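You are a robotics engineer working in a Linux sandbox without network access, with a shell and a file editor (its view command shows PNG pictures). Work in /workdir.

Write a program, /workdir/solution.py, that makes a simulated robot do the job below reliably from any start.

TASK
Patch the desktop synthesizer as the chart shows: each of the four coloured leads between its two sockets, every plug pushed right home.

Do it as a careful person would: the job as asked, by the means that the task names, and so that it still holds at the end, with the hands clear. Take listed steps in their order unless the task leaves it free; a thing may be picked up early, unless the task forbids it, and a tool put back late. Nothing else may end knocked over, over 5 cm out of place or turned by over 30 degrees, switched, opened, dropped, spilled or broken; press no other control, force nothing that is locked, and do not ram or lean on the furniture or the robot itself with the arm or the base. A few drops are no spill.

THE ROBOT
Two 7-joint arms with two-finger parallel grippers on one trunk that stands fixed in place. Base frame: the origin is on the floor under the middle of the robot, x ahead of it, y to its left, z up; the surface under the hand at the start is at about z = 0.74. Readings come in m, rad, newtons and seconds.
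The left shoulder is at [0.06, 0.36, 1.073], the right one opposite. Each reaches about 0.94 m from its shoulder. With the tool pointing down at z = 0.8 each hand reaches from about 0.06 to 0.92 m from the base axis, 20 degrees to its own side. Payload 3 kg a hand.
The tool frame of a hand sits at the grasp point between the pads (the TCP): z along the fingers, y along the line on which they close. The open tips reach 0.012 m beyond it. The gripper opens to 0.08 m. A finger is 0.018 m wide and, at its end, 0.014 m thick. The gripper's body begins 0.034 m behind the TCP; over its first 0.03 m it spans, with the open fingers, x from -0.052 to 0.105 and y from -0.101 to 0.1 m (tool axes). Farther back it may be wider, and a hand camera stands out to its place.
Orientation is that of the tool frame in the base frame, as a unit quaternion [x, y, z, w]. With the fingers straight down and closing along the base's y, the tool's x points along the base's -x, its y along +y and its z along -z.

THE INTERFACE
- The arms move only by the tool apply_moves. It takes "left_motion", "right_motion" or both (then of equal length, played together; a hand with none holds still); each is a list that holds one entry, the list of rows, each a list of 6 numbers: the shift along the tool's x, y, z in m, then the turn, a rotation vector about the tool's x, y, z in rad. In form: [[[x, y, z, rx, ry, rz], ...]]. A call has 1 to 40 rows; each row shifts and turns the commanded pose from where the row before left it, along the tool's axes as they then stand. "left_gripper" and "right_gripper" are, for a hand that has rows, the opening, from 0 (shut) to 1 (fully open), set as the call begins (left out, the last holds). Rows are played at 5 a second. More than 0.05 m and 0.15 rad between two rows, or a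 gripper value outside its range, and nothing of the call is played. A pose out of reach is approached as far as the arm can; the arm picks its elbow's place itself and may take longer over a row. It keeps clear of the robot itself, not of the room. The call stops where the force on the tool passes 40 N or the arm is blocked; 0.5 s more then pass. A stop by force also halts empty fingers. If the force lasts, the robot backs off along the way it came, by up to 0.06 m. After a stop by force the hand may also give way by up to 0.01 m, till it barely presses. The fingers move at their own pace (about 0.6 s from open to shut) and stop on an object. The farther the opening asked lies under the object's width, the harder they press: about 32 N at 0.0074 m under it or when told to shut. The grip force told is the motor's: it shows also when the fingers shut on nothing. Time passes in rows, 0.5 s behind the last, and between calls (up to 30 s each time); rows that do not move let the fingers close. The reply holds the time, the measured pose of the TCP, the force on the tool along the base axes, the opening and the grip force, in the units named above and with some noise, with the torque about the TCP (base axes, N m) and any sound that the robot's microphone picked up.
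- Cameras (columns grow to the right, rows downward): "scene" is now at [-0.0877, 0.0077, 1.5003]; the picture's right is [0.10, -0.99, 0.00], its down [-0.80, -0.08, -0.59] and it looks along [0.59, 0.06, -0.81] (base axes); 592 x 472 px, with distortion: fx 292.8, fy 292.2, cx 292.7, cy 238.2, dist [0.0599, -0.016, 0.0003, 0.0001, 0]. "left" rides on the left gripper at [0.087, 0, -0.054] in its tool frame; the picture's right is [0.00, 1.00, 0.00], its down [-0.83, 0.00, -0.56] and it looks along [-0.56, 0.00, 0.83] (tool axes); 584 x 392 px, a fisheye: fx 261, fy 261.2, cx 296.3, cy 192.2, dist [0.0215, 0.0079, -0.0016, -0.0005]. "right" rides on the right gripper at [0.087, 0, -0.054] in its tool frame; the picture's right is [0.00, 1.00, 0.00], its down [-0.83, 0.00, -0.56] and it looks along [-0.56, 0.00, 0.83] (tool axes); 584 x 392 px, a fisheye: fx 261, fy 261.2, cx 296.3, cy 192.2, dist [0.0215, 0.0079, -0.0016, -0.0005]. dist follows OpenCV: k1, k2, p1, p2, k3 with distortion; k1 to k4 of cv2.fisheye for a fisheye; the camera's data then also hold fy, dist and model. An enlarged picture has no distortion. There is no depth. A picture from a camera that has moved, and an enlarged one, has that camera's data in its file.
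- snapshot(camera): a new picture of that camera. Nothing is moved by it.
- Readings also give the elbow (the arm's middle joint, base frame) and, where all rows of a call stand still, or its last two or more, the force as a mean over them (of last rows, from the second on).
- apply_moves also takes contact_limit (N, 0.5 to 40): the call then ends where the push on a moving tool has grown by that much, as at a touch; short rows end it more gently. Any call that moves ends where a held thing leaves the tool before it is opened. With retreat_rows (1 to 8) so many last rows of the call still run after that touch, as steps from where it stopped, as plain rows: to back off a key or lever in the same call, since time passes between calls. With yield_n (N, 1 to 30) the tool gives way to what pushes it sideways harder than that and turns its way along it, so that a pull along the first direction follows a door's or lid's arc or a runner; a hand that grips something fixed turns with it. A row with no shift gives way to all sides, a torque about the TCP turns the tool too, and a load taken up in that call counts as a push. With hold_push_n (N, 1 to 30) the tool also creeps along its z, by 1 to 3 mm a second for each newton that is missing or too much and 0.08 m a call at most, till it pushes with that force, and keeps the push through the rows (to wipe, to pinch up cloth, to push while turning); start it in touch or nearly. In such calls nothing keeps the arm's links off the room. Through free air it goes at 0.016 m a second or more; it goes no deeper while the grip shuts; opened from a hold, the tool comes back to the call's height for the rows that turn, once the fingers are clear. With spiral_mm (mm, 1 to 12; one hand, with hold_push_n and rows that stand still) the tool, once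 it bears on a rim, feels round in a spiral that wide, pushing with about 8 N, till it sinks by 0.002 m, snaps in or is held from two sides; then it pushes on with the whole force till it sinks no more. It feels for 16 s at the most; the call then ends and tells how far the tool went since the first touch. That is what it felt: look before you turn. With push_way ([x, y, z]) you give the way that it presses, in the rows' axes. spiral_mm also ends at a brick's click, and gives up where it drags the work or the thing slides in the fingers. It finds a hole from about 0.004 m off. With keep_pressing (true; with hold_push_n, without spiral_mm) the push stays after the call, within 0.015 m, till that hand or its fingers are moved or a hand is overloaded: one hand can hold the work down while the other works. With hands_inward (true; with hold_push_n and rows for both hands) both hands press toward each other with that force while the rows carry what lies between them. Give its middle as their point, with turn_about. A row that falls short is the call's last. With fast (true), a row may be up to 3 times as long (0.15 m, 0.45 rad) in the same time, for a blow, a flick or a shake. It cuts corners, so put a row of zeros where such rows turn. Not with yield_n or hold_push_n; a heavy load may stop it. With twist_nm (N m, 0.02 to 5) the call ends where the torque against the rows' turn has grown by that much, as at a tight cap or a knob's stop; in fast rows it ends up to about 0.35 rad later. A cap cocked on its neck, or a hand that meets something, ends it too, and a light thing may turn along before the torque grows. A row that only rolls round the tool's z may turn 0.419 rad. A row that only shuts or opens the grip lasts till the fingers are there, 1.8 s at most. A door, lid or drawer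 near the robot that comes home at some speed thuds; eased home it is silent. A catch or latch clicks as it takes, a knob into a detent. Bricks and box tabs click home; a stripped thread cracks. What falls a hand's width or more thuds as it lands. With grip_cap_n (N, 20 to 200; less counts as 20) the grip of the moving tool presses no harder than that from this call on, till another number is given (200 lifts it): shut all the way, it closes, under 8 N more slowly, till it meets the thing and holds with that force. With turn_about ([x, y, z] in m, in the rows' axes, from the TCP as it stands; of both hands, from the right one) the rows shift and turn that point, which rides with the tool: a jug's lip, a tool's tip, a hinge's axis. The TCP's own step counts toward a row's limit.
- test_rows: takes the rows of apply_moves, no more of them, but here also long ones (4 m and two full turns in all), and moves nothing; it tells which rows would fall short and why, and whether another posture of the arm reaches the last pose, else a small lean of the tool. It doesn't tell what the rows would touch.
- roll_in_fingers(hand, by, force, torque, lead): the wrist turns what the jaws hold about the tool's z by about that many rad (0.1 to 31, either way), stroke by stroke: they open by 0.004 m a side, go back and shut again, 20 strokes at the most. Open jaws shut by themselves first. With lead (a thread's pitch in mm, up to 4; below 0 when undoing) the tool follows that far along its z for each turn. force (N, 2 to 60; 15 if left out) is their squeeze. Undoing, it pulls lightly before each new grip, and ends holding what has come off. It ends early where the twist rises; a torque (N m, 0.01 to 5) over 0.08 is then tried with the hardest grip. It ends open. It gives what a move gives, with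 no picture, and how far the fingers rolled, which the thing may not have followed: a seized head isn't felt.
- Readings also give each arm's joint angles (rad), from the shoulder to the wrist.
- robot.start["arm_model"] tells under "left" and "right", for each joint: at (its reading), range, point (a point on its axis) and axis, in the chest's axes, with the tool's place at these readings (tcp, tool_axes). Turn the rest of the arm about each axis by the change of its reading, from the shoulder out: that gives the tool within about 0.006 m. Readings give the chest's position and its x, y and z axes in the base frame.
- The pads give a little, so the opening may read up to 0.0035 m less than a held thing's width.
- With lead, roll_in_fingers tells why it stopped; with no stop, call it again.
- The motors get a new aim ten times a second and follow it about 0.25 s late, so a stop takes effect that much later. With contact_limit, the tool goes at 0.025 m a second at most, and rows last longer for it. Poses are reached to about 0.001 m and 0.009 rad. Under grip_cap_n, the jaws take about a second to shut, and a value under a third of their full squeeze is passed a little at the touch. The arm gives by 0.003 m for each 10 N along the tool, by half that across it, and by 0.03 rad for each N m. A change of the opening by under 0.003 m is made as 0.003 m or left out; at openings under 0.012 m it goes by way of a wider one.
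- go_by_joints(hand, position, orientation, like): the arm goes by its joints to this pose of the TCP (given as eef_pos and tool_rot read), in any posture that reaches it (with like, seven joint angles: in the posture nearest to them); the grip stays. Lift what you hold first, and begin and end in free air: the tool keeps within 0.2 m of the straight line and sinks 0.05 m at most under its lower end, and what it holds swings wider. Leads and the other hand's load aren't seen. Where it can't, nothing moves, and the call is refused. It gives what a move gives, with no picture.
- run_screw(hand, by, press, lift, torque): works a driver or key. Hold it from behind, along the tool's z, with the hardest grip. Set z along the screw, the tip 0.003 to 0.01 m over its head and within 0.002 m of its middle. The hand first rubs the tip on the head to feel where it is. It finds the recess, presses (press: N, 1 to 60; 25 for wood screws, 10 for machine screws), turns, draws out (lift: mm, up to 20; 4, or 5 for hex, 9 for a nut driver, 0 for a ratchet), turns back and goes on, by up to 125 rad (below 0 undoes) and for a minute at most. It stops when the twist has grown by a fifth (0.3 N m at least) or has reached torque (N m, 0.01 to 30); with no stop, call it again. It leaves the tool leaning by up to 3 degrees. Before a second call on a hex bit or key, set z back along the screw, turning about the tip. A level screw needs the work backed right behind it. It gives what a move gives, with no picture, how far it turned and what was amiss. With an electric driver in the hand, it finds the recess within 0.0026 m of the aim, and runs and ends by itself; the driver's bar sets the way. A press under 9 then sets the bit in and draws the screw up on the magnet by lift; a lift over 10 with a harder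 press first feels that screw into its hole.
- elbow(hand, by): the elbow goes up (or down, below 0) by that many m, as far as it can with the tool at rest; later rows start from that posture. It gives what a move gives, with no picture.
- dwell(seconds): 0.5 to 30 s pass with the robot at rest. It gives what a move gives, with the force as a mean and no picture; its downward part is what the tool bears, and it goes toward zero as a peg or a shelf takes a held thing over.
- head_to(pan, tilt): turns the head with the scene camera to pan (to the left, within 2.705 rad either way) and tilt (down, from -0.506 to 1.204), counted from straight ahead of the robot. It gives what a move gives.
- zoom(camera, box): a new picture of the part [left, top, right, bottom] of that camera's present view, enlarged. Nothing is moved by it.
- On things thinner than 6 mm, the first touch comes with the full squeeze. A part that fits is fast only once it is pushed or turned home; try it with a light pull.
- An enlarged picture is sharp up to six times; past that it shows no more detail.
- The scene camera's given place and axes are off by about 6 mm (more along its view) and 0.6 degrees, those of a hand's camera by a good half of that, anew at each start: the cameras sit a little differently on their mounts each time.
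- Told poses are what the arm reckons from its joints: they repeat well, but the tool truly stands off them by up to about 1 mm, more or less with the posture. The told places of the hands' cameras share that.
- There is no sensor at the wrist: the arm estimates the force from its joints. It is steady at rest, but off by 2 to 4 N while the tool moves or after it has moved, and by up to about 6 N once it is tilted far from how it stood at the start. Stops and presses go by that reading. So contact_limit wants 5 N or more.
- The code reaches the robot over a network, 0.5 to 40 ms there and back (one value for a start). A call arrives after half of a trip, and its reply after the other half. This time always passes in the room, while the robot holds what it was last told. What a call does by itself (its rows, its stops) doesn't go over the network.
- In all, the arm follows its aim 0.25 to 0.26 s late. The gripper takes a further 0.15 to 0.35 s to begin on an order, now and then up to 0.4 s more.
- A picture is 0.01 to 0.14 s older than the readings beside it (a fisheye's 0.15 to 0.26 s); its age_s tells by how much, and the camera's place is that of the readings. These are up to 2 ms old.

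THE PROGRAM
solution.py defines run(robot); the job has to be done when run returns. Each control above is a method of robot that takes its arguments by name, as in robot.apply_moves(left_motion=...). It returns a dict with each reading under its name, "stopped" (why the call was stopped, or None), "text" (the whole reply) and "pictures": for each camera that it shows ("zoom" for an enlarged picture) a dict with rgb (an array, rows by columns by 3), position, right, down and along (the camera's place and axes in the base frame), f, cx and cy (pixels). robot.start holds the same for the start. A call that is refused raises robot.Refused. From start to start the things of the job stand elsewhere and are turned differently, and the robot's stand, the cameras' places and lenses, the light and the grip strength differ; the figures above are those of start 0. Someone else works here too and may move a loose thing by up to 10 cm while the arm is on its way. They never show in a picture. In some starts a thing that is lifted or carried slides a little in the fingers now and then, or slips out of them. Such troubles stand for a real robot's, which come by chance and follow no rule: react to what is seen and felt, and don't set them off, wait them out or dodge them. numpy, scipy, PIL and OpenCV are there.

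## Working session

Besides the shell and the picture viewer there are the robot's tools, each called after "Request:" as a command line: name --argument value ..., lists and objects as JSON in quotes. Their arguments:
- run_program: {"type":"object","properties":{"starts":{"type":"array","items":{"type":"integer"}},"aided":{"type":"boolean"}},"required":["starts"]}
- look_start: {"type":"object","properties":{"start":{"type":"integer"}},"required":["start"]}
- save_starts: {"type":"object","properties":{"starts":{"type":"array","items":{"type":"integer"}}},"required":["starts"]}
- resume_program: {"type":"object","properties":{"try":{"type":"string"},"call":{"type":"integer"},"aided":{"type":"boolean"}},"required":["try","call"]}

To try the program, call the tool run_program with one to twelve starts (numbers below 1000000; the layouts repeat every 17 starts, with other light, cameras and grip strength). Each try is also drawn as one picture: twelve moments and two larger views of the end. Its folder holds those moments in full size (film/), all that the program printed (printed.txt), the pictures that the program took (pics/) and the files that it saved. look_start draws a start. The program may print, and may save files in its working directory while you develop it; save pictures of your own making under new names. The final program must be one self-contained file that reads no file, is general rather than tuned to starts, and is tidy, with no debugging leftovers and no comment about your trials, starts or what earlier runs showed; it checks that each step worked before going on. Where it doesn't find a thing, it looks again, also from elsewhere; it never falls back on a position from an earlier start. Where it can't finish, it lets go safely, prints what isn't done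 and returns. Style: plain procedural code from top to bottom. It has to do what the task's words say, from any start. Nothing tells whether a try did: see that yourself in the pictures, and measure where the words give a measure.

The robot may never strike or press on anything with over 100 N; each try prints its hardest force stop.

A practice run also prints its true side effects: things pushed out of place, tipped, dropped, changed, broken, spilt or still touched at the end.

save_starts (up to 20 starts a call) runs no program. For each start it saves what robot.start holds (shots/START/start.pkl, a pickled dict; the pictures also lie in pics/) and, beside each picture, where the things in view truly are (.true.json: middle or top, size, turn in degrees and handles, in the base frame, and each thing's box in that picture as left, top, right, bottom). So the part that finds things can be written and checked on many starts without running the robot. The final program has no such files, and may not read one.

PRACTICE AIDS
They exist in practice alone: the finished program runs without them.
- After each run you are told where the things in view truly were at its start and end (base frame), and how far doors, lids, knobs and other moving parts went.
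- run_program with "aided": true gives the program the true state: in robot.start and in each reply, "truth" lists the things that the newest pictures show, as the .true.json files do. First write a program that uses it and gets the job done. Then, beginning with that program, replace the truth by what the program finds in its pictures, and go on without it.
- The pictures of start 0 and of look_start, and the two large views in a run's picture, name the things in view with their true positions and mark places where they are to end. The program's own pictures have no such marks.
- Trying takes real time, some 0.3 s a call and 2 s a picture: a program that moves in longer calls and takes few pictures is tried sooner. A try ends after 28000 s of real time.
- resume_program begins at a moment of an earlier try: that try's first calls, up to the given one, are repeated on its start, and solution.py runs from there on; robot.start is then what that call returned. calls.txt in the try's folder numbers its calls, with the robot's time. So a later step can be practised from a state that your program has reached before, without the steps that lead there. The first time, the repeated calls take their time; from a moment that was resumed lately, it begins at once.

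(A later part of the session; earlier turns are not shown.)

```bash
cd /workdir && ls && wc -l src/* && cat src/10_head.py src/20_move.py
```

```text
__pycache__
ba.py
build.sh
geo.py
lib0.py
m.png
m1.png
meas.py
mont.py
off.py
pics
runs
shots
show.py
solution.py
src
start0
t.py
tab.py
x.py
   97 src/10_head.py
   72 src/20_move.py
  201 src/30_see.py
   45 src/35_chart.py
   64 src/40_plug.py
  181 src/50_patch.py
   28 src/90_run.py
   63 src/dev.py
  751 total
"""Patch the desktop synthesizer as its chart shows."""
from types import SimpleNamespace

import cv2
import numpy as np
from scipy import ndimage
from scipy.optimize import least_squares
from scipy.spatial.transform import Rotation

# The patching board, in its own frame: u away from the player, v to the left, heights from the floor (m).
MAT_Z, RACK_Z, PANEL_Z = 0.7514, 0.7855, 0.8026
NAMES = ["OSC OUT", "NOISE OUT", "FILTER OUT", "ENV OUT", "LFO OUT",
         "PITCH IN", "FILTER IN", "CUTOFF IN", "AMP IN", "LEVEL IN"]
SOCKETS = np.array([[0.058, 0.124 - 0.055 * k, PANEL_Z] for k in range(5)]
                   + [[-0.012, 0.096 - 0.055 * k, PANEL_Z] for k in range(5)])
KNOBS = np.array([[-0.065, 0.06 * k, PANEL_Z] for k in range(-2, 3)])
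HOLES = np.array([[-0.110, side * (0.225 + 0.048 * k), RACK_Z] for side in (1, -1) for k in range(4)])

# A plug, in its own frame: the origin on its top, z down the pin, the side arm and the cord along -x (m).
BODY_R, BODY_L, BEVEL, PLUG_L, PIN_R = 0.008, 0.018, 0.0012, 0.048, 0.0032
ARM_R, ARM_Z, ARM_L, SLEEVE_L = 0.006, 0.008, 0.023, 0.031
CORD_L = 0.385

# Hue (degrees), its tolerance and the least saturation of each lead.
COLOURS = {"red": (1, 10, 0.4), "blue": (221, 16, 0.3), "yellow": (45, 13, 0.62), "green": (118, 30, 0.3)}
PANEL_COLOUR = np.array([1.05, 1.0, 0.91])

# The robot.
SHOULDER = {"left": np.array([0.06, 0.36]), "right": np.array([0.06, -0.36])}
OTHER = {"left": "right", "right": "left"}
SIDE = {"left": 1, "right": -1}
DOWN = np.diag([-1.0, 1.0, -1.0])
UP = np.array([0.0, 0.0, 1.0])
FULL_GAP, FULL_STRETCH = 0.08, 0.796
CAMERA_PLACE = np.array([0.087, 0.0, -0.054])
CAMERA_AXES = np.array([[0.0, -0.826, -0.563], [1.0, 0.0, 0.0], [0.0, -0.563, 0.826]])

bot = SimpleNamespace(robot=None, now=None, lens={}, mount={}, gains={}, rise={}, board=np.zeros(4))


class Trouble(Exception):
    """A step did not work."""


# ---------------------------------------------------------------- geometry

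def turn(vector):
    return Rotation.from_rotvec(vector).as_matrix()


def turn_vector(rot):
    return Rotation.from_matrix(rot).as_rotvec()


def unit(vector):
    return vector / (np.linalg.norm(vector, axis=-1, keepdims=True) + 1e-12)


def wrap(angle):
    return (angle + np.pi) % (2 * np.pi) - np.pi


def pointing(yaw, lean=0.0):
    """The fingers down, the hand's camera looking along yaw, the finger tips leaning that way."""
    return turn([0, 0, yaw]) @ turn([0, -lean, 0]) @ DOWN


def heading(rot):
    """The yaw of a tool or plug frame, as pointing() takes it."""
    return np.arctan2(-rot[0, 1], rot[1, 1])


def on_board(points, board=None):
    """Board frame to base frame. A board's place is x, y, yaw and a small rise."""
    x, y, yaw, rise = bot.board if board is None else board
    return np.asarray(points) @ turn([0, 0, yaw]).T + [x, y, rise]


def to_board(points):
    x, y, yaw, rise = bot.board
    return (np.asarray(points) - [x, y, rise]) @ turn([0, 0, yaw])


def reach(hand, point):
    return np.linalg.norm(np.asarray(point)[..., :2] - SHOULDER[hand], axis=-1)


def stretch(hand, place, rot):
    """How far the wrist is from the shoulder."""
    return np.linalg.norm(place - 0.19 * rot[:, 2] - np.r_[SHOULDER[hand], 1.073])


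def bearing(hand, point):
    way = np.asarray(point)[:2] - SHOULDER[hand]
    return np.arctan2(way[1], way[0])


# ---------------------------------------------------------------- moving

def tool(hand):
    """The measured place and axes of a hand's tool."""
    return np.array(bot.now[hand + "_eef_pos"]), Rotation.from_quat(bot.now[hand + "_tool_rot"]).as_matrix()


def gap(hand):
    return bot.now[hand + "_finger_gap"]


def play(hand, rows, opening=None, **options):
    """Play rows with one hand; tells whether they all ran."""
    if opening is not None:
        options[hand + "_gripper"] = float(opening / FULL_GAP)
    for first in range(0, len(rows), 40):
        options[hand + "_motion"] = [np.asarray(rows[first:first + 40], float).tolist()]
        bot.now = bot.robot.apply_moves(**options)
        if bot.now["stopped"]:
            return False
    return True


def rows_through(hand, poses, step):
    """Rows that lead from where the tool is through the poses in straight lines."""
    place, rot = tool(hand)
    rows = []
    for goal, goal_rot in poses:
        twist = turn_vector(rot.T @ goal_rot)
        count = int(max(1, np.ceil(np.linalg.norm(goal - place) / step), np.ceil(np.linalg.norm(twist) / 0.12)))
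        for k in range(count):
            rows.append(np.r_[(rot @ turn(twist * k / count)).T @ (goal - place), twist] / count)
        place, rot = goal, goal_rot
    return rows


def travel(hand, poses, step=0.035, opening=None, within=0.003, **options):
    """Go through the poses and end near the last; tells whether the tool got there."""
    goal, goal_rot = poses[-1]
    for _ in range(3):
        if not play(hand, rows_through(hand, poses, step), opening, **options):
            return False
        place, rot = tool(hand)
        off, askew = np.linalg.norm(goal - place), np.linalg.norm(turn_vector(rot.T @ goal_rot))
        if off < within and askew < max(0.015, 8 * within):
            break
        poses = poses[-1:]
    return off < max(within, 0.003) and askew < 0.04


def go(hand, place, rot, **options):
    return travel(hand, [(np.asarray(place, float), rot)], **options)


def shift(hand, way, **options):
    place, rot = tool(hand)
    return go(hand, place + way, rot, **options)


def fingers(hand, opening):
    play(hand, np.zeros((4, 6)), opening)


def rest(hand):
    """Up and out to the hand's own side, clear of the board and of the head's view."""
    place, rot = tool(hand)
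    lifted = np.array([place[0], place[1], max(place[2], 0.93)])
    aside = np.array([0.50, 0.45 * SIDE[hand], 1.05])
    if np.linalg.norm(place - aside) > 0.01:
        travel(hand, [(lifted, rot), (aside, DOWN)], within=0.01)
```

```bash
cd /workdir && cat src/40_plug.py src/50_patch.py src/90_run.py src/dev.py build.sh
```

```text
# ---------------------------------------------------------------- finding a plug

def plug_outline(place, rot, eye):
    """Points on the coloured outline of a plug as seen from the eye, and the way out from them (plug frame)."""
    eye = (eye - place) @ rot
    parts = [(np.zeros(3), UP, BODY_L, BODY_R), (ARM_Z * UP, np.array([-1.0, 0, 0]), ARM_L, ARM_R)]
    points, outwards = [], []
    for (base, axis, length, radius), other in zip(parts, parts[::-1]):
        along = (eye - base) @ axis
        toward = eye - base - along * axis
        grazing = np.arccos(min(radius / np.linalg.norm(toward), 1.0))
        round_about = lambda angles: (np.outer(np.cos(angles), unit(toward))
                                      + np.outer(np.sin(angles), np.cross(axis, unit(toward))))
        depths = np.arange(0.0015, length - 0.001, 0.001)
        outward = [np.repeat(round_about([grazing, -grazing]), len(depths), axis=0)]
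        edge = [base + np.outer(np.tile(depths, 2), axis) + radius * outward[0]]
        for end, cap, cap_shows in ((base, -axis, along < 0), (base + length * axis, axis, along > length)):
            angles = np.arange(-np.pi, np.pi, 0.001 / radius)
            normals = round_about(angles[(abs(angles) < grazing) != cap_shows])
            rim = end - BEVEL * cap + (radius - BEVEL) * normals
            out = unit(np.cross(np.cross(axis, normals), rim - eye))
            outward.append(out * np.sign((out * (normals + cap)).sum(axis=1, keepdims=True)))
            edge.append(rim + BEVEL * outward[-1])
        edge, outward = np.vstack(edge), np.vstack(outward)
        sight = (edge + 0.0005 * outward)[:, None] + unit(edge - eye)[:, None] * np.arange(-0.03, 0.03, 0.0005)[:, None]
        depth = (sight - other[0]) @ other[1]
        aside = np.linalg.norm(sight - other[0] - depth[..., None] * other[1], axis=-1)
        free = ~((depth > 0) & (depth < other[2]) & (aside < other[3])).any(axis=1)
        points.append(edge[free])
        outwards.append(outward[free])
    return np.vstack(points), np.vstack(outwards)


def edge_misses(view, colour, place, rot, span):
    """A plug's outline, and how far out from each of its points the colour ends (nan where it doesn't)."""
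    points, outward = plug_outline(place, rot, view["eye"])
    steps = np.linspace(-span, span, 41)
    lines = project(view, (points[:, None] + outward[:, None] * steps[:, None]) @ rot.T + place)
    drops = ndimage.gaussian_filter1d(-np.gradient(sample(mask(view, colour), lines), axis=1), 1.5, axis=1).clip(0)
    peak = np.argmax(drops * (1 - 0.5 * (steps / span) ** 2), axis=1)
    drops *= abs(np.arange(41) - peak[:, None]) <= 8
    return points, outward, np.where(drops.sum(axis=1) > 0.35, drops @ steps / (drops.sum(axis=1) + 1e-9), np.nan)


def fit_plug(views, colour, place, rot, freedom, slack=0.005):
    """Draw a plug's outline onto the edges of its colour.

    freedom holds how far the plug may be shifted along and turned about its own axes.
    Gives its place, its axes and the share of the outline that lies on an edge.
    """
    moved, stiffness = np.zeros(6), 1 / np.square(freedom)
    for span in (slack, slack, slack, slack / 2, 0.002, 0.002, 0.0015, 0.0015):
        found = [edge_misses(view, colour, place, rot, span) for view in views]
        points, outward, misses = (np.concatenate(part) for part in zip(*found))
        slopes, seen = np.hstack([outward, np.cross(points, outward)]), np.isfinite(misses)
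        misses, step = np.nan_to_num(misses), np.zeros(6)
        for _ in range(6):
            weights = seen / 0.001 ** 2 / (1 + ((misses - slopes @ step) / (span / 4)) ** 2)
            step = np.linalg.solve(slopes.T * weights @ slopes + np.diag(stiffness),
                                   slopes.T * weights @ misses - stiffness * moved)
        place, rot, moved = place + rot @ step[:3], rot @ turn(step[3:]), moved + step
    return place, rot, np.mean(seen & (abs(misses - slopes @ step) < 0.0007))


# ---------------------------------------------------------------- moving one plug

CARRY_Z = 0.882
GRIP_DEPTH, PAD_MIDDLE = 0.006, 0.0065


def use(hand):
    """Make room for a hand, and take the heights as its own camera measured them."""
    rest(OTHER[hand])
    bot.board[3] = bot.rise[hand]


def grip_place(top, plug_rot, rot):
    """Where the tool must be to hold a plug by its head."""
    return top + GRIP_DEPTH * plug_rot[:, 2] - PAD_MIDDLE * rot[:, 2]


def plan_move(top, plug_yaw, goal):
    """The hand, its lean and its yaws at the plug and at the goal that reach both most easily; None if none does."""
    plans = []
    for hand in SIDE:
        for lean in np.radians([0, 5, 10, 15, 20]):
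            ends = []
            for point, wanted, swing in ((top, plug_yaw, 30), (goal + BODY_L * UP, bot.board[2], 60)):
                ends.append([(abs(off), wanted + off) for off in np.radians(np.arange(-swing, swing + 1, 5))
                             if stretch(hand, point, pointing(wanted + off, lean)) < FULL_STRETCH
                             and abs(wrap(wanted + off - bearing(hand, point))) < 2.0])
            if all(ends):
                (off_plug, yaw_plug), (off_goal, yaw_goal) = min(ends[0]), min(ends[1])
                cost = lean + off_plug + 0.3 * off_goal + 2 * reach(hand, top) + 0.3 * (SIDE[hand] * to_board(top)[1] < 0)
                plans.append((cost, hand, lean, yaw_plug, yaw_goal))
    return min(plans)[1:] if plans else None


def standing_plug(views, colour, foot, slack=0.003):
    """A plug that stands with its body on the foot point: its top and its yaw, or None."""
    top = foot + BODY_L * UP
    yaws = np.radians(np.arange(-180, 180, 10))
    along_arm = np.array([[-out, side, ARM_Z] for out in (0.013, 0.016, 0.019) for side in (-0.004, 0, 0.004)])
    shares = sum(sample(mask(view, colour), project(view, [top + along_arm @ pointing(yaw).T for yaw in yaws]))
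                 .mean(axis=1) for view in views)
    freedom = np.array([slack, slack, 1e-5, 1e-3, 1e-3, 0.5])
    peaks = [k for k in np.argsort(-shares) if shares[k] >= max(shares[k - 1], shares[(k + 1) % len(yaws)])]
    fits = [fit_plug(views, colour, top, pointing(yaws[k]), freedom) for k in peaks[:4]]
    top, rot, share = max(fits, key=lambda fit: fit[2])
    note("standing", colour, (top - foot) * 1000, heading(rot), share)
    return (top, heading(rot)) if share > 0.45 else None


def approach(hand, place, rot, opening=None):
    """Go over everything on the board to a pose."""
    here, here_rot = tool(hand)
    over = lambda point: np.r_[point[:2], max(point[2], 0.865)]
    if not travel(hand, [(over(here), here_rot), (over(place), rot), (place, rot)], opening=opening):
        raise Trouble(f"the {hand} hand did not get where it was sent")


def look_at_hole(hand, colour, hole, yaw=None):
    use(hand)
    foot = on_board(hole)
    yaw = bot.board[2] if yaw is None else yaw
    place = foot + 0.06 * UP
    place[:2] -= unit(place[:2] - SHOULDER[hand]) * max(0, reach(hand, place) - 0.78)
    approach(hand, place, pointing(yaw), opening=0.05)
    view = close_up(hand, foot + 0.01 * UP, 0.04)
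    keep("hole", view, colour, foot)
    return standing_plug([view], colour, foot)


def take(hand, top, yaw, lean):
    """Close the fingers on a standing plug's head. Gives the plug's place and axes in the tool's frame."""
    rot = pointing(yaw, lean)
    place = grip_place(top, DOWN, rot)
    approach(hand, place + 0.025 * UP, rot, opening=0.034)
    if not go(hand, place, rot, step=0.008, within=0.0008, contact_limit=10):
        raise Trouble("something is in the way of the fingers")
    fingers(hand, 0.0)
    keep("closed", close_up(hand, top - 0.025 * UP, 0.04), top, pointing(yaw))
    if not 0.012 < gap(hand) < 0.0175:
        raise Trouble("the fingers missed the plug")
    place, rot = tool(hand)
    return (top - place) @ rot * [1, 0, 1], rot.T @ pointing(yaw)


def holding(hand, held):
    """The held plug's top and axes in the base frame."""
    place, rot = tool(hand)
    return place + rot @ held[0], rot @ held[1]


def tool_for(held, top, plug_rot):
    """The tool's pose that brings the held plug to this top and these axes."""
    rot = plug_rot @ held[1].T
    return top - rot @ held[0], rot


def check_grip(hand, colour, held):
    """Look how the plug sits in the fingers now."""
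    if not 0.012 < gap(hand) < 0.0175:
        raise Trouble("the plug slipped out of the fingers")
    top, plug_rot = holding(hand, held)
    view = close_up(hand, top + 0.025 * plug_rot[:, 2], 0.04)
    keep("grip", view, colour, top, plug_rot, tool(hand))
    seen, seen_rot, share = fit_plug([view], colour, top, plug_rot, np.array([0.001, 0.0005, 0.0003, 0.01, 0.02, 0.2]))
    note("truth", [(np.array(t["centre"]) - top) @ plug_rot * 1000 for t in _truth[0] or [] if t["name"] == colour + " angled plug" and np.linalg.norm(t["centre"] - top) < 0.05])
    note("grip", (seen - top) @ plug_rot * 1000, turn_vector(plug_rot.T @ seen_rot), share)
    return held


def carry(hand, colour, held, socket, yaw):
    """Lift the plug and bring it over a socket, by way of the strip between the two rows."""
    top, plug_rot = holding(hand, held)
    lifted = np.r_[top[:2], CARRY_Z]
    travel(hand, [tool_for(held, lifted, plug_rot)], step=0.015)
    held = check_grip(hand, colour, held)
    goal = SOCKETS[socket]
    lane = max(goal[0], 0.02)
    side = np.clip(to_board(top)[1], -0.2, 0.2)
    corners = [lane, side, CARRY_Z], [lane, goal[1] + 0.2 * side, CARRY_Z], [goal[0], goal[1], CARRY_Z]
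    way = [tool_for(held, on_board(point), pointing(yaw)) for point in corners]
    if not travel(hand, way, step=0.025):
        raise Trouble(f"the lead does not reach {bot.now['stopped']}")
    return check_grip(hand, colour, held)


def push_down(hand, force, rows=10, **options):
    _, rot = tool(hand)
    play(hand, np.zeros((rows, 6)), hold_push_n=force, push_way=(-UP @ rot).tolist(), **options)
    return "snap" in bot.now["text"] or "click" in bot.now["text"]


def withdraw(hand, opening):
    """Let go and rise straight up."""
    if bot.now[hand + "_ft_force"][2] > 10:
        push_down(hand, 5, rows=4)
    _, rot = tool(hand)
    play(hand, np.outer([0.002, 0, 0, 0, 0.012, 0.016, 0.016], np.r_[UP @ rot, 0, 0, 0]), opening)


def plug_in(hand, colour, held, socket, yaw):
    view = snapshot(hand)
    seen, pixels = sight_sockets(view, 0.008)
    keep("socket", view, bot.board, socket)
    if not seen or not fit_board([(view, seen, pixels)]):
        raise Trouble("the sockets are not where they were")
    mouth = on_board(SOCKETS[socket])
    at_depth = lambda depth: tool_for(held, mouth + (PLUG_L - depth) * UP, pointing(yaw))
    go(hand, *at_depth(-0.004), step=0.012, within=0.0006)
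    entered = go(hand, *at_depth(0.007), step=0.002, within=0.003, contact_limit=7)
    note("entered", entered, (holding(hand, held)[0] - mouth) * 1000, bot.now[hand + "_ft_force"])
    if not entered:
        shift(hand, 0.01 * UP)
        raise Trouble("the pin missed")
    for _ in range(2):
        snapped = push_down(hand, 30, rows=14, yield_n=3)
        note("pushed", snapped, (holding(hand, held)[0] - mouth) * 1000, bot.now[hand + "_ft_force"])
        if snapped:
            break
    withdraw(hand, 0.034)
    view = close_up(hand, mouth + 0.01 * UP, 0.04)
    keep("seated", view, colour, mouth)
    standing_plug([view], colour, mouth)


def patch_one(colour, hole, socket):
    hand = "left" if hole[1] > 0 else "right"
    plug = look_at_hole(hand, colour, hole)
    if plug is None:
        raise Trouble("no plug")
    plan = plan_move(*plug, on_board(SOCKETS[socket]))
    note("plan", colour, NAMES[socket], plan)
    if plan is None:
        raise Trouble("no plan")
    if plan[0] != hand:
        plug = look_at_hole(plan[0], colour, hole, bearing(plan[0], plug[0]))
    hand, lean, yaw_plug, yaw_goal = plan
    held = take(hand, plug[0], yaw_plug, lean)
    held = carry(hand, colour, held, socket, yaw_goal)
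    plug_in(hand, colour, held, socket, yaw_goal)


def run(robot):
    bot.robot, bot.now = robot, robot.start
    bot.lens = dict(robot.start["pictures"])
    bot.mount = {camera: np.zeros(6) for camera in bot.lens}
    bot.gains = {camera: np.ones(3) for camera in bot.lens}
    find_board()
    patch = read_chart()
    for hand in SIDE:
        calibrate(hand)
        rest(hand)
    bot.now = bot.robot.head_to(pan=0.0, tilt=0.7)
    snapshot('scene')
    for colour, hole, end in (("red", 1, 0), ("yellow", 5, 0), ("blue", 3, 0), ("green", 7, 0),
                              ("red", 0, 1), ("yellow", 4, 1), ("blue", 2, 1), ("green", 6, 1)):
        try:
            patch_one(colour, HOLES[hole], patch[colour][end])
        except Trouble as trouble:
            note("TROUBLE", trouble, [to_board(tool(h)[0]) for h in SIDE if tool(h)[0][2] < 1])
            for hand in SIDE:
                fingers(hand, 0.04)
                rest(hand)
            keep("top", close_up("scene", on_board([0, 0, PANEL_Z]), 0.45))
            note("lies", [(to_board(t["centre"]), t["tilt"]) for t in _truth[0] if t["name"] == colour + " angled plug"])
    for hand in SIDE:
        rest(hand)
    keep("top", close_up("scene", on_board([0, 0, PANEL_Z]), 0.45))




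# ---- development only
import pickle as _pickle, time as _time
np.set_printoptions(precision=3, suppress=True, linewidth=200)
_count = [0]
_kept = [0]
def note(*a):
    f = lambda x: round(float(x), 3) if isinstance(x, (float, np.floating)) else tuple(map(f, x)) if isinstance(x, tuple) else x
    print(f"[{_count[0]}]", *map(f, a), flush=True, file=open("log.txt", "a"))
def keep(tag, *a):
    _kept[0] += 1
    def small(x):
        if isinstance(x, dict) and "rgb" in x: return dict(x, rgb=x["rgb"].clip(0, 255).round().astype(np.uint8), masks={})
        if isinstance(x, list): return [small(y) for y in x]
        return x
    a = tuple(small(x) for x in a)
    _pickle.dump((a, _truth[0]), open(f"k{_count[0]:03d}_{tag}.pkl", "wb"))
_truth = [None]
class _Rec:
    def __init__(s, r):
        s.r = r; s.start = r.start; s.Refused = r.Refused; _truth[0] = r.start.get("truth")
    def __getattr__(s, name):
        def call(**k):
            _count[0] += 1
            out = getattr(s.r, name)(**k)
            if out.get("pictures") and "truth" in out: _truth[0] = out["truth"]
            line = name
            if name == "apply_moves":
                h = "left" if "left_motion" in k else "right"
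                heard = [l for l in out["text"].split("\n") if l.startswith("heard")]
                line = f"{h} n={len(k[h+'_motion'][0])} {({a: b for a, b in k.items() if 'motion' not in a})} -> t={out['time']} {out[h+'_eef_pos']} F={out[h+'_ft_force']} T={out[h+'_ft_torque']} gap={out[h+'_finger_gap']} q={out[h+'_joint angles']} {heard or ''} {(out['stopped'] or '')[:110]}"
            open("trace.txt", "a").write(f"{_count[0]} {line}\n")
            _pickle.dump((_count[0], dict(vars(bot), robot=None, now=None, lens=None)), open(f"state.pkl", "ab"))
            return out
        return call
_run = run
def run(robot):
    t = _time.time()
    try:
        _run(_Rec(robot))
    finally:
        note("real time", _time.time() - t)


def _restore(robot, folder, call):
    import json, glob
    f = open(f"/workdir/runs/{folder}/state.pkl", "rb")
    try:
        while True:
            n, st = _pickle.load(f)
            if n > call: break
            state = st
    except EOFError:
        pass
    vars(bot).update(state)
    bot.robot, bot.now, bot.lens = robot, robot.start, {}
    for cam in ("scene", "left", "right"):
        p = sorted(glob.glob(f"/workdir/runs/{folder}/pics/*_{cam}.json"))[-1]
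        v = {k: np.array(x) if isinstance(x, list) else x for k, x in json.load(open(p)).items()}
        v["rgb"] = cv2.imread(p[:-4] + "png")
        bot.lens[cam] = v
    settle()
#!/bin/bash
cd /workdir; cat src/[0-9]*.py src/dev.py $1 > solution.py; python3 -m pyflakes solution.py 2>/dev/null; python3 -m py_compile solution.py
```

```bash
cd /workdir && cat src/30_see.py src/35_chart.py off.py show.py mont.py
```

```text
# ---------------------------------------------------------------- cameras

def remount(view, mount):
    """The view with its camera shifted and turned on its mount."""
    axes = np.column_stack([view["right"], view["down"], view["along"]])
    return dict(view, eye=view["position"] + axes @ mount[:3], axes=axes @ turn(mount[3:]))


def settle():
    """Pictures lag behind the readings, so the arms must have stood still for a moment."""
    bot.now = bot.robot.dwell(seconds=0.6)


def developed(camera, picture):
    """A picture with the camera's true place and true colours, and with the hand that it shows."""
    rgb = (picture["rgb"] * bot.gains[camera]).astype(np.float32)
    hand = None if camera == "scene" else (*tool(camera), gap(camera))
    return remount(dict(picture, rgb=rgb, hand=hand, masks={}), bot.mount[camera])


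def snapshot(camera):
    settle()
    bot.lens[camera] = bot.robot.snapshot(camera=camera)["pictures"][camera]
    return developed(camera, bot.lens[camera])


def project(view, points):
    """Base frame to pixels."""
    x, y, z = np.moveaxis((np.asarray(points) - view["eye"]) @ view["axes"], -1, 0)
    if view.get("model") == "fisheye":
        off_axis = np.hypot(x, y) + 1e-12
        angle = np.arctan2(off_axis, z)
        scale = angle * np.polyval(np.r_[view["dist"][3::-1], 1], angle ** 2) / off_axis
    else:
        scale = 1 / np.maximum(z, 1e-3)
        if view.get("model") == "radial":
            spread = np.minimum((x * x + y * y) * scale ** 2, 3.0)
            scale = scale * (1 + view["dist"][0] * spread + view["dist"][1] * spread ** 2)
    return np.stack([view["cx"] + view["f"] * x * scale, view["cy"] + view.get("fy", view["f"]) * y * scale], -1)


def close_up(camera, point, radius):
    """An enlarged picture of what lies within radius of the point."""
    settle()
    view = bot.lens[camera]
    if camera != "scene":
        place, rot = tool(camera)
        view = dict(view, eye=place + rot @ CAMERA_PLACE, axes=rot @ CAMERA_AXES)
    else:
        view = remount(view, bot.mount[camera])
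    size = np.array(view["rgb"].shape[1::-1])
    half = np.clip(view["f"] * radius / np.linalg.norm(point - view["eye"]), 45, size[1] / 2 - 1)
    middle = np.clip(project(view, point), half, size - half - 1)
    box = [int(edge) for edge in np.r_[middle - half, middle + half]]
    return developed(camera, bot.robot.zoom(camera=camera, box=box)["pictures"]["zoom"])


def sample(image, pixels):
    pixels = np.asarray(pixels, np.float32)
    return cv2.remap(image, pixels[..., 0], pixels[..., 1], cv2.INTER_LINEAR)


def grey(view):
    return view["rgb"].mean(axis=2)


def level_grid(middle, half_u, half_v, pitch, yaw=0.0):
    """Points of a level plane, rows along u and columns along v."""
    count_u, count_v = round(half_u / pitch), round(half_v / pitch)
    u, v = np.mgrid[-count_u:count_u + 1, -count_v:count_v + 1] * pitch
    return np.stack([u, v, 0 * u], -1) @ turn([0, 0, yaw]).T + middle


def tint(rgb, colour):
    """How surely each pixel has a lead's colour, from 0 to 1."""
    hue, saturation, value = np.moveaxis(cv2.cvtColor(rgb, cv2.COLOR_RGB2HSV), -1, 0)
    middle, tolerance, least = COLOURS[colour]
    off = np.abs((hue - middle + 180) % 360 - 180)
    return (np.clip((tolerance - off) / 6 + 0.5, 0, 1) * np.clip((saturation - least) / 0.2 + 0.5, 0, 1)
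            * np.clip((value - 12) / 16, 0, 1)).astype(np.float32)


def mask(view, colour):
    if colour not in view["masks"]:
        view["masks"][colour] = tint(cv2.GaussianBlur(view["rgb"], (0, 0), 0.7), colour)
    return view["masks"][colour]


def balance_white(camera, view):
    """Take the camera's colour cast out, by the bare part of the panel."""
    bare = on_board(level_grid([-0.025, 0, PANEL_Z], 0.02, 0.12, 0.004))
    colour = np.median(sample(view["rgb"], project(view, bare)), axis=(0, 1))
    bot.gains[camera] = bot.gains[camera] * PANEL_COLOUR * colour[1] / colour


# ---------------------------------------------------------------- finding the board

def panel_pattern(pitch):
    """The synthesizer from above: a pale panel with a dark stripe and dark knobs."""
    u, v, _ = np.moveaxis(level_grid(np.zeros(3), 0.114, 0.18, pitch), -1, 0)
    pattern = np.where((abs(u) < 0.1) & (abs(v) < 0.16), 1.0, 0.3)
    pattern[(u > 0.028) & (u < 0.095) & (abs(v) < 0.155)] = 0.15
    for knob in KNOBS:
        pattern[np.hypot(u - knob[0], v - knob[1]) < 0.011] = 0.2
    return cv2.GaussianBlur(pattern.astype(np.float32), (0, 0), 1.0)


def match_panel(view, near, slack, swing):
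    """The board's rough place within slack and swing of a guess, from one wide view; None if it doesn't show."""
    pitch, best = 0.003, (0.6, None)
    pattern, image = panel_pattern(pitch), grey(view)
    for yaw in near[2] + np.arange(-swing, swing, 0.0175):
        grid = level_grid([near[0], near[1], PANEL_Z], 0.114 + slack, 0.18 + slack, pitch, yaw)
        scores = cv2.matchTemplate(sample(image, project(view, grid)), pattern, cv2.TM_CCOEFF_NORMED)
        _, score, _, (column, row) = cv2.minMaxLoc(scores)
        if score > best[0]:
            x, y, _ = grid[row + pattern.shape[0] // 2, column + pattern.shape[1] // 2]
            best = (score, np.array([x, y, yaw, near[3]]))
    note("match_panel", *best)
    return best[1]


def find_ring(view, socket, near, slack):
    """Where an empty socket's grey ring lies within slack of a point, or None."""
    pitch = 0.00025
    radius = np.linalg.norm(level_grid(np.zeros(3), 0.0115, 0.0115, pitch), axis=-1)
    pattern = np.select([radius < 0.0036, radius < 0.0088], [0.1, 0.55], 0.15 if socket < 5 else 0.85)
    pattern = cv2.GaussianBlur(pattern.astype(np.float32), (0, 0), 1.5)
    grid = level_grid(near, 0.0115 + slack, 0.0115 + slack, pitch)
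    scores = cv2.matchTemplate(sample(grey(view), project(view, grid)), pattern, cv2.TM_CCOEFF_NORMED)
    _, score, _, (column, row) = cv2.minMaxLoc(scores)
    if score < 0.85 or not (0 < row < len(scores) - 1 and 0 < column < len(scores) - 1):
        return None
    before, after = scores[[row - 1, row], [column, column - 1]], scores[[row + 1, row], [column, column + 1]]
    fine = 0.5 * (before - after) / (before + after - 2 * score - 1e-9)
    return grid[row + len(pattern) // 2, column + len(pattern) // 2] + np.r_[fine * pitch, 0]


def sight_sockets(view, slack):
    """The empty sockets that show in a view: their numbers and their pixels."""
    rings = {k: find_ring(view, k, point, slack) for k, point in enumerate(on_board(SOCKETS))}
    seen = [k for k, ring in rings.items() if ring is not None]
    return seen, np.array([project(view, rings[k]) for k in seen]).reshape(-1, 2)


def fit_board(sightings, hand=None):
    """Fit the board's place to sighted sockets and, if a hand is named, its camera's mount too."""
    def misses(x):
        out = [(project(remount(view, x[4:]) if hand else view, on_board(SOCKETS[seen], bot.board + x[:4])) - pixels)
               .ravel() / view["f"] / 0.0006 for view, seen, pixels in sightings]
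        return np.concatenate(out + [x / freedom])

    freedom = np.array([1, 1, 1, 0.002, 0.004, 0.004, 0.008, 0.007, 0.007, 0.007] if hand else [1, 1, 0.004, 1e-5])
    fit = least_squares(misses, np.zeros(len(freedom)), loss="soft_l1", x_scale=0.001)
    error = np.median(abs(fit.fun[:-len(freedom)]))
    note("fit_board", hand, [len(s[1]) for s in sightings], fit.x * 1000, error)
    if error > (2.5 if hand else 6):
        return False
    bot.board = bot.board + fit.x[:4]
    if hand:
        bot.mount[hand], bot.rise[hand] = fit.x[4:], bot.board[3]
    return True


def find_board():
    """Find the synthesizer with the head's camera, turning the head if it doesn't show."""
    for hand in SIDE:
        rest(hand)
    for pan, tilt in ((0.0, 0.72), (0.3, 0.65), (-0.3, 0.65), (0.0, 0.9)):
        bot.now = bot.robot.head_to(pan=pan, tilt=tilt)
        view = snapshot("scene")
        board = match_panel(view, [0.7, 0.0, 0.0, bot.board[3]], 0.33, 0.7)
        if board is not None:
            bot.board = board
            balance_white("scene", view)
            return
    raise Trouble("the synthesizer is nowhere to be seen")


def calibrate(hand):
    """Look at the sockets from several sides, to learn how the hand's camera sits and where the board is."""
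    for _ in range(2):
        sightings, bot.board[3] = [], 0.0
        for u, v, z, yaw, lean in ((-0.04, 0.06, 0.95, 0.0, 0.0), (-0.05, 0.03, 0.93, 0.9, 0.0),
                                   (-0.05, 0.09, 0.97, 0.0, -0.3), (-0.04, 0.03, 0.93, -1.1, 0.0),
                                   (-0.07, 0.02, 0.90, -0.3, 0.3)):
            place = on_board([u, v * SIDE[hand], z])
            place[:2] -= unit(place[:2] - SHOULDER[hand]) * max(0, reach(hand, place) - 0.75 - 0.2 * min(lean, 0))
            go(hand, place, pointing(bot.board[2] + yaw * SIDE[hand], lean), opening=FULL_GAP, within=0.02)
            view = snapshot(hand)
            if not sightings:
                closer = match_panel(view, bot.board, 0.05, 0.1)
                bot.board = bot.board if closer is None else closer
            sightings.append((view, *sight_sockets(view, 0.015)))
        if sum(len(seen) >= 4 for _, seen, _ in sightings) >= 4 and fit_board(sightings, hand):
            balance_white(hand, sightings[2][0])
            return
        find_board()
    raise Trouble(f"the {hand} camera does not show the sockets")


# ---------------------------------------------------------------- reading the chart

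def dark_bars(view):
    """The corners (from the top left, clockwise) of each wide dark bar on a pale ground."""
    image = cv2.GaussianBlur(view["rgb"], (0, 0), 1.0).max(axis=2)
    dark = (image < 0.42 * np.percentile(image, 90)).astype(np.uint8)
    for contour in cv2.findContours(dark, cv2.RETR_LIST, cv2.CHAIN_APPROX_SIMPLE)[0]:
        if cv2.contourArea(contour) < 1000:
            continue
        solid = cv2.drawContours(np.zeros_like(dark), [contour], -1, 1, cv2.FILLED)
        inside = cv2.findNonZero(cv2.morphologyEx(solid, cv2.MORPH_OPEN, np.ones((5, 5))))
        if inside is None:
            continue
        hull = cv2.convexHull(inside)[:, 0].astype(np.float32)
        corners = hull[[np.argmax(hull @ way) for way in ([-1, -1], [1, -1], [1, 1], [-1, 1])]]
        width, height = np.linalg.norm(corners[1] - corners[0]), np.linalg.norm(corners[3] - corners[0])
        if height > 15 and 2.5 < width / height < 7 and cv2.contourArea(corners) > 0.93 * cv2.contourArea(hull):
            yield corners


def chart_in(view):
    """The two sockets of each colour, from the dots on the chart's drawing of the panel; None if unclear."""
    dots = np.column_stack([(0.155 - SOCKETS[:, 1]) / 0.31, (0.095 - SOCKETS[:, 0]) / 0.067])
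    spot = level_grid(np.zeros(3), 0.003, 0.003, 0.001)[..., :2].reshape(-1, 2) / [0.31, 0.067]
    for corners in dark_bars(view):
        warp = cv2.getPerspectiveTransform(np.float32([[0, 0], [1, 0], [1, 1], [0, 1]]), corners)
        shown = sample(view["rgb"], cv2.perspectiveTransform(dots[:, None] + spot, warp))
        patch = {colour: [int(k) for k in np.flatnonzero(tint(shown, colour).mean(axis=1) > 0.4)] for colour in COLOURS}
        if all(len(pair) == 2 and pair[0] < 5 <= pair[1] for pair in patch.values()):
            return patch
    return None


def read_chart():
    """Read the chart that stands behind the synthesizer, looking round if it isn't legible at once."""
    for u, v, radius in ((0.3, 0, 0.24), (0.3, 0.15, 0.22), (0.3, -0.15, 0.22), (0.3, 0, 0.15), (0.25, 0, 0.36)):
        point = on_board([u, v, 0.89])
        bot.now = bot.robot.head_to(pan=float(np.arctan2(point[1], point[0])), tilt=0.55)
        snapshot("scene")
        patch = chart_in(close_up("scene", point, radius))
        if patch:
            return patch
    raise Trouble("the chart cannot be read")


# offline helpers
import json,cv2,numpy as np,pickle,glob,os,sys
import solution as S
from solution import *
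def load(p):
    p=p[:-4] if p.endswith('.png') else p
    j=json.load(open(p+'.json')); v={k:(np.array(x) if isinstance(x,list) else x) for k,x in j.items()}
    v['rgb']=cv2.imread(p+'.png')[...,::-1].copy()
    v['rgb']=v['rgb'].astype(np.float32); v['masks']={}; v['hand']=None
    return remount(v,np.zeros(6))
def save(p,rgb): cv2.imwrite(p,np.ascontiguousarray(rgb[...,::-1]))
def states(folder):
    f=open(folder+'/state.pkl','rb'); out={}
    try:
        while True: n,s=pickle.load(f); out[n]=s
    except EOFError: return out
def kept(f):
    a,t=pickle.load(open(f,'rb'))
    def big(x):
        if isinstance(x,dict) and 'rgb' in x: return dict(x,rgb=x['rgb'].astype(np.float32),masks={},hand=x.get('hand'))
        return [big(y) for y in x] if isinstance(x,list) else x
    return [big(x) for x in a],t
# show.py run tag cols scale [sel]
from off import *
from mont import mont
run,tag,cols,scale=sys.argv[1],sys.argv[2],int(sys.argv[3]),float(sys.argv[4])
fs=sorted(sum([glob.glob(f'runs/{r}/k*_{t}.pkl') for r in run.split(',') for t in tag.split(',')],[]))
if len(sys.argv)>5: fs=eval(f'fs[{sys.argv[5]}]')
ims=[]
for f in fs:
    a,truth=pickle.load(open(f,'rb'))
    v=a[0]; im=v['rgb'].copy()
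    if f.endswith('_grip.pkl'):
        p,r=a[2],a[3]
        pts,_=plug_outline(p,r,v['eye'])
        for q in project(v,np.vstack([pts[::2],[[0,0,PLUG_L]]])@r.T+p): cv2.circle(im,tuple(int(x) for x in q),1,(255,255,255),-1)
    im=im[...,::-1].copy(); cv2.putText(im,f.split('/')[1][:3]+f.split('start')[1][:-4],(4,24),0,0.8,(0,255,255),2); ims.append(im)
mont(ims,'m.png',cols,scale)
import sys,cv2,numpy as np
def mont(files,out,cols=3,scale=1.0):
    ims=[cv2.imread(f) if isinstance(f,str) else f for f in files]
    ims=[cv2.resize(i,None,fx=scale,fy=scale,interpolation=cv2.INTER_AREA if scale<1 else cv2.INTER_CUBIC) for i in ims]
    H=max(i.shape[0] for i in ims);W=max(i.shape[1] for i in ims)
    rows=(len(ims)+cols-1)//cols
    M=np.zeros((rows*H,cols*W,3),np.uint8)
    for k,i in enumerate(ims):
        if isinstance(files[k],str): cv2.putText(i,files[k].split('/')[-1][:-4],(4,14),0,0.5,(0,255,255),1)
        M[k//cols*H:k//cols*H+i.shape[0],k%cols*W:k%cols*W+i.shape[1]]=i
    cv2.imwrite(out,M)
if __name__=='__main__':
    mont(sys.argv[3:],'/workdir/m.png',int(sys.argv[1]),float(sys.argv[2]))
```

```bash
cd /workdir && for d in runs/019_*; do echo "== $d"; grep -E 'TROUBLE|lies|entered False|pushed False' $d/log.txt | cut -c1-220; done
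```

```text
== runs/019_start10
[89] entered False [ 0.582  0.504 46.3  ] [-0.1, 1.1, -0.1]
[90] TROUBLE the pin missed [array([ 0.056, -0.041,  0.859])]
[95] lies [(array([-0.098, -0.222,  0.778]), 3), (array([ 0.003, -0.079,  0.808]), 84)]
[191] pushed False [ 0.441 -0.44  24.497] [0.6, 0.3, 27.8]
[192] pushed False [ 0.342 -0.441 24.497] [0.0, -0.5, 29.7]
[218] entered False [-0.152  0.26  46.398] [0.2, -1.2, -0.6]
[219] TROUBLE the pin missed [array([-0.012, -0.069,  0.861])]
[224] lies [(array([0.068, 0.015, 0.797]), 0), (array([ 0.001, -0.077,  0.811]), 90)]
== runs/019_start11
[114] entered False [ 0.04   0.396 47.003] [0.9, 1.9, -2.3]
[115] TROUBLE the pin missed [array([0.056, 0.014, 0.859])]
[120] lies [(array([0.018, 0.062, 0.808]), 81), (array([-0.1  ,  0.314,  0.779]), 3)]
[163] pushed False [-0.544  1.227 28.093] [-2.1, 1.3, 30.2]
[164] pushed False [-0.544  1.327 27.993] [-2.1, 1.0, 30.3]
[238] pushed False [ 0.566  0.104 19.899] [0.8, 1.8, 24.7]
== runs/019_start12
[170] entered False [ 0.292  0.008 47.   ] [0.5, -0.4, 1.3]
[171] TROUBLE the pin missed [array([-0.012,  0.041,  0.859])]
[176] lies [(array([0.068, 0.122, 0.796]), 0), (array([0.011, 0.047, 0.809]), 90)]
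== runs/019_start13
[89] entered False [ 0.182  0.894 46.609] [0.6, -0.9, 0.9]
[90] TROUBLE the pin missed [array([ 0.057, -0.04 ,  0.859])]
[95] lies [(array([-0.099, -0.22 ,  0.778]), 3), (array([ 0.011, -0.061,  0.807]), 80)]
[195] pushed False [ 0.371  0.005 21.102] [-0.8, 0.0, 28.4]
[196] pushed False [ 0.27   0.005 21.003] [-1.2, -0.5, 29.7]
[222] pushed False [-0.358 -1.32  26.399] [-2.0, 0.0, 29.3]
[223] pushed False [-0.358 -1.32  26.399] [-2.1, 0.0, 29.5]
== runs/019_start15
== runs/019_start16
== runs/019_start5
== runs/019_start6
[65] entered False [-0.09   0.017 46.398] [-0.9, -0.2, 1.1]
[66] TROUBLE the pin missed [array([0.057, 0.124, 0.859])]
[71] lies [(array([0.05 , 0.132, 0.809]), 80), (array([-0.097,  0.228,  0.779]), 2)]
[168] pushed False [-0.448  1.471 23.605] [-3.8, 1.2, 29.9]
[169] pushed False [-0.646  1.67  23.506] [-1.1, 0.4, 29.8]
[196] pushed False [-0.346 -0.511 27.691] [-2.5, -2.6, 30.1]
[197] pushed False [-0.444 -0.71  27.489] [-2.4, -0.6, 30.2]
== runs/019_start7
[220] entered False [ 1.022 -0.27  46.802] [-0.1, -0.6, 1.5]
[221] TROUBLE the pin missed [array([-0.012, -0.069,  0.86 ])]
[226] lies [(array([0.07 , 0.015, 0.798]), 0), (array([ 0.013, -0.036,  0.815]), 80)]
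== runs/019_start9
```

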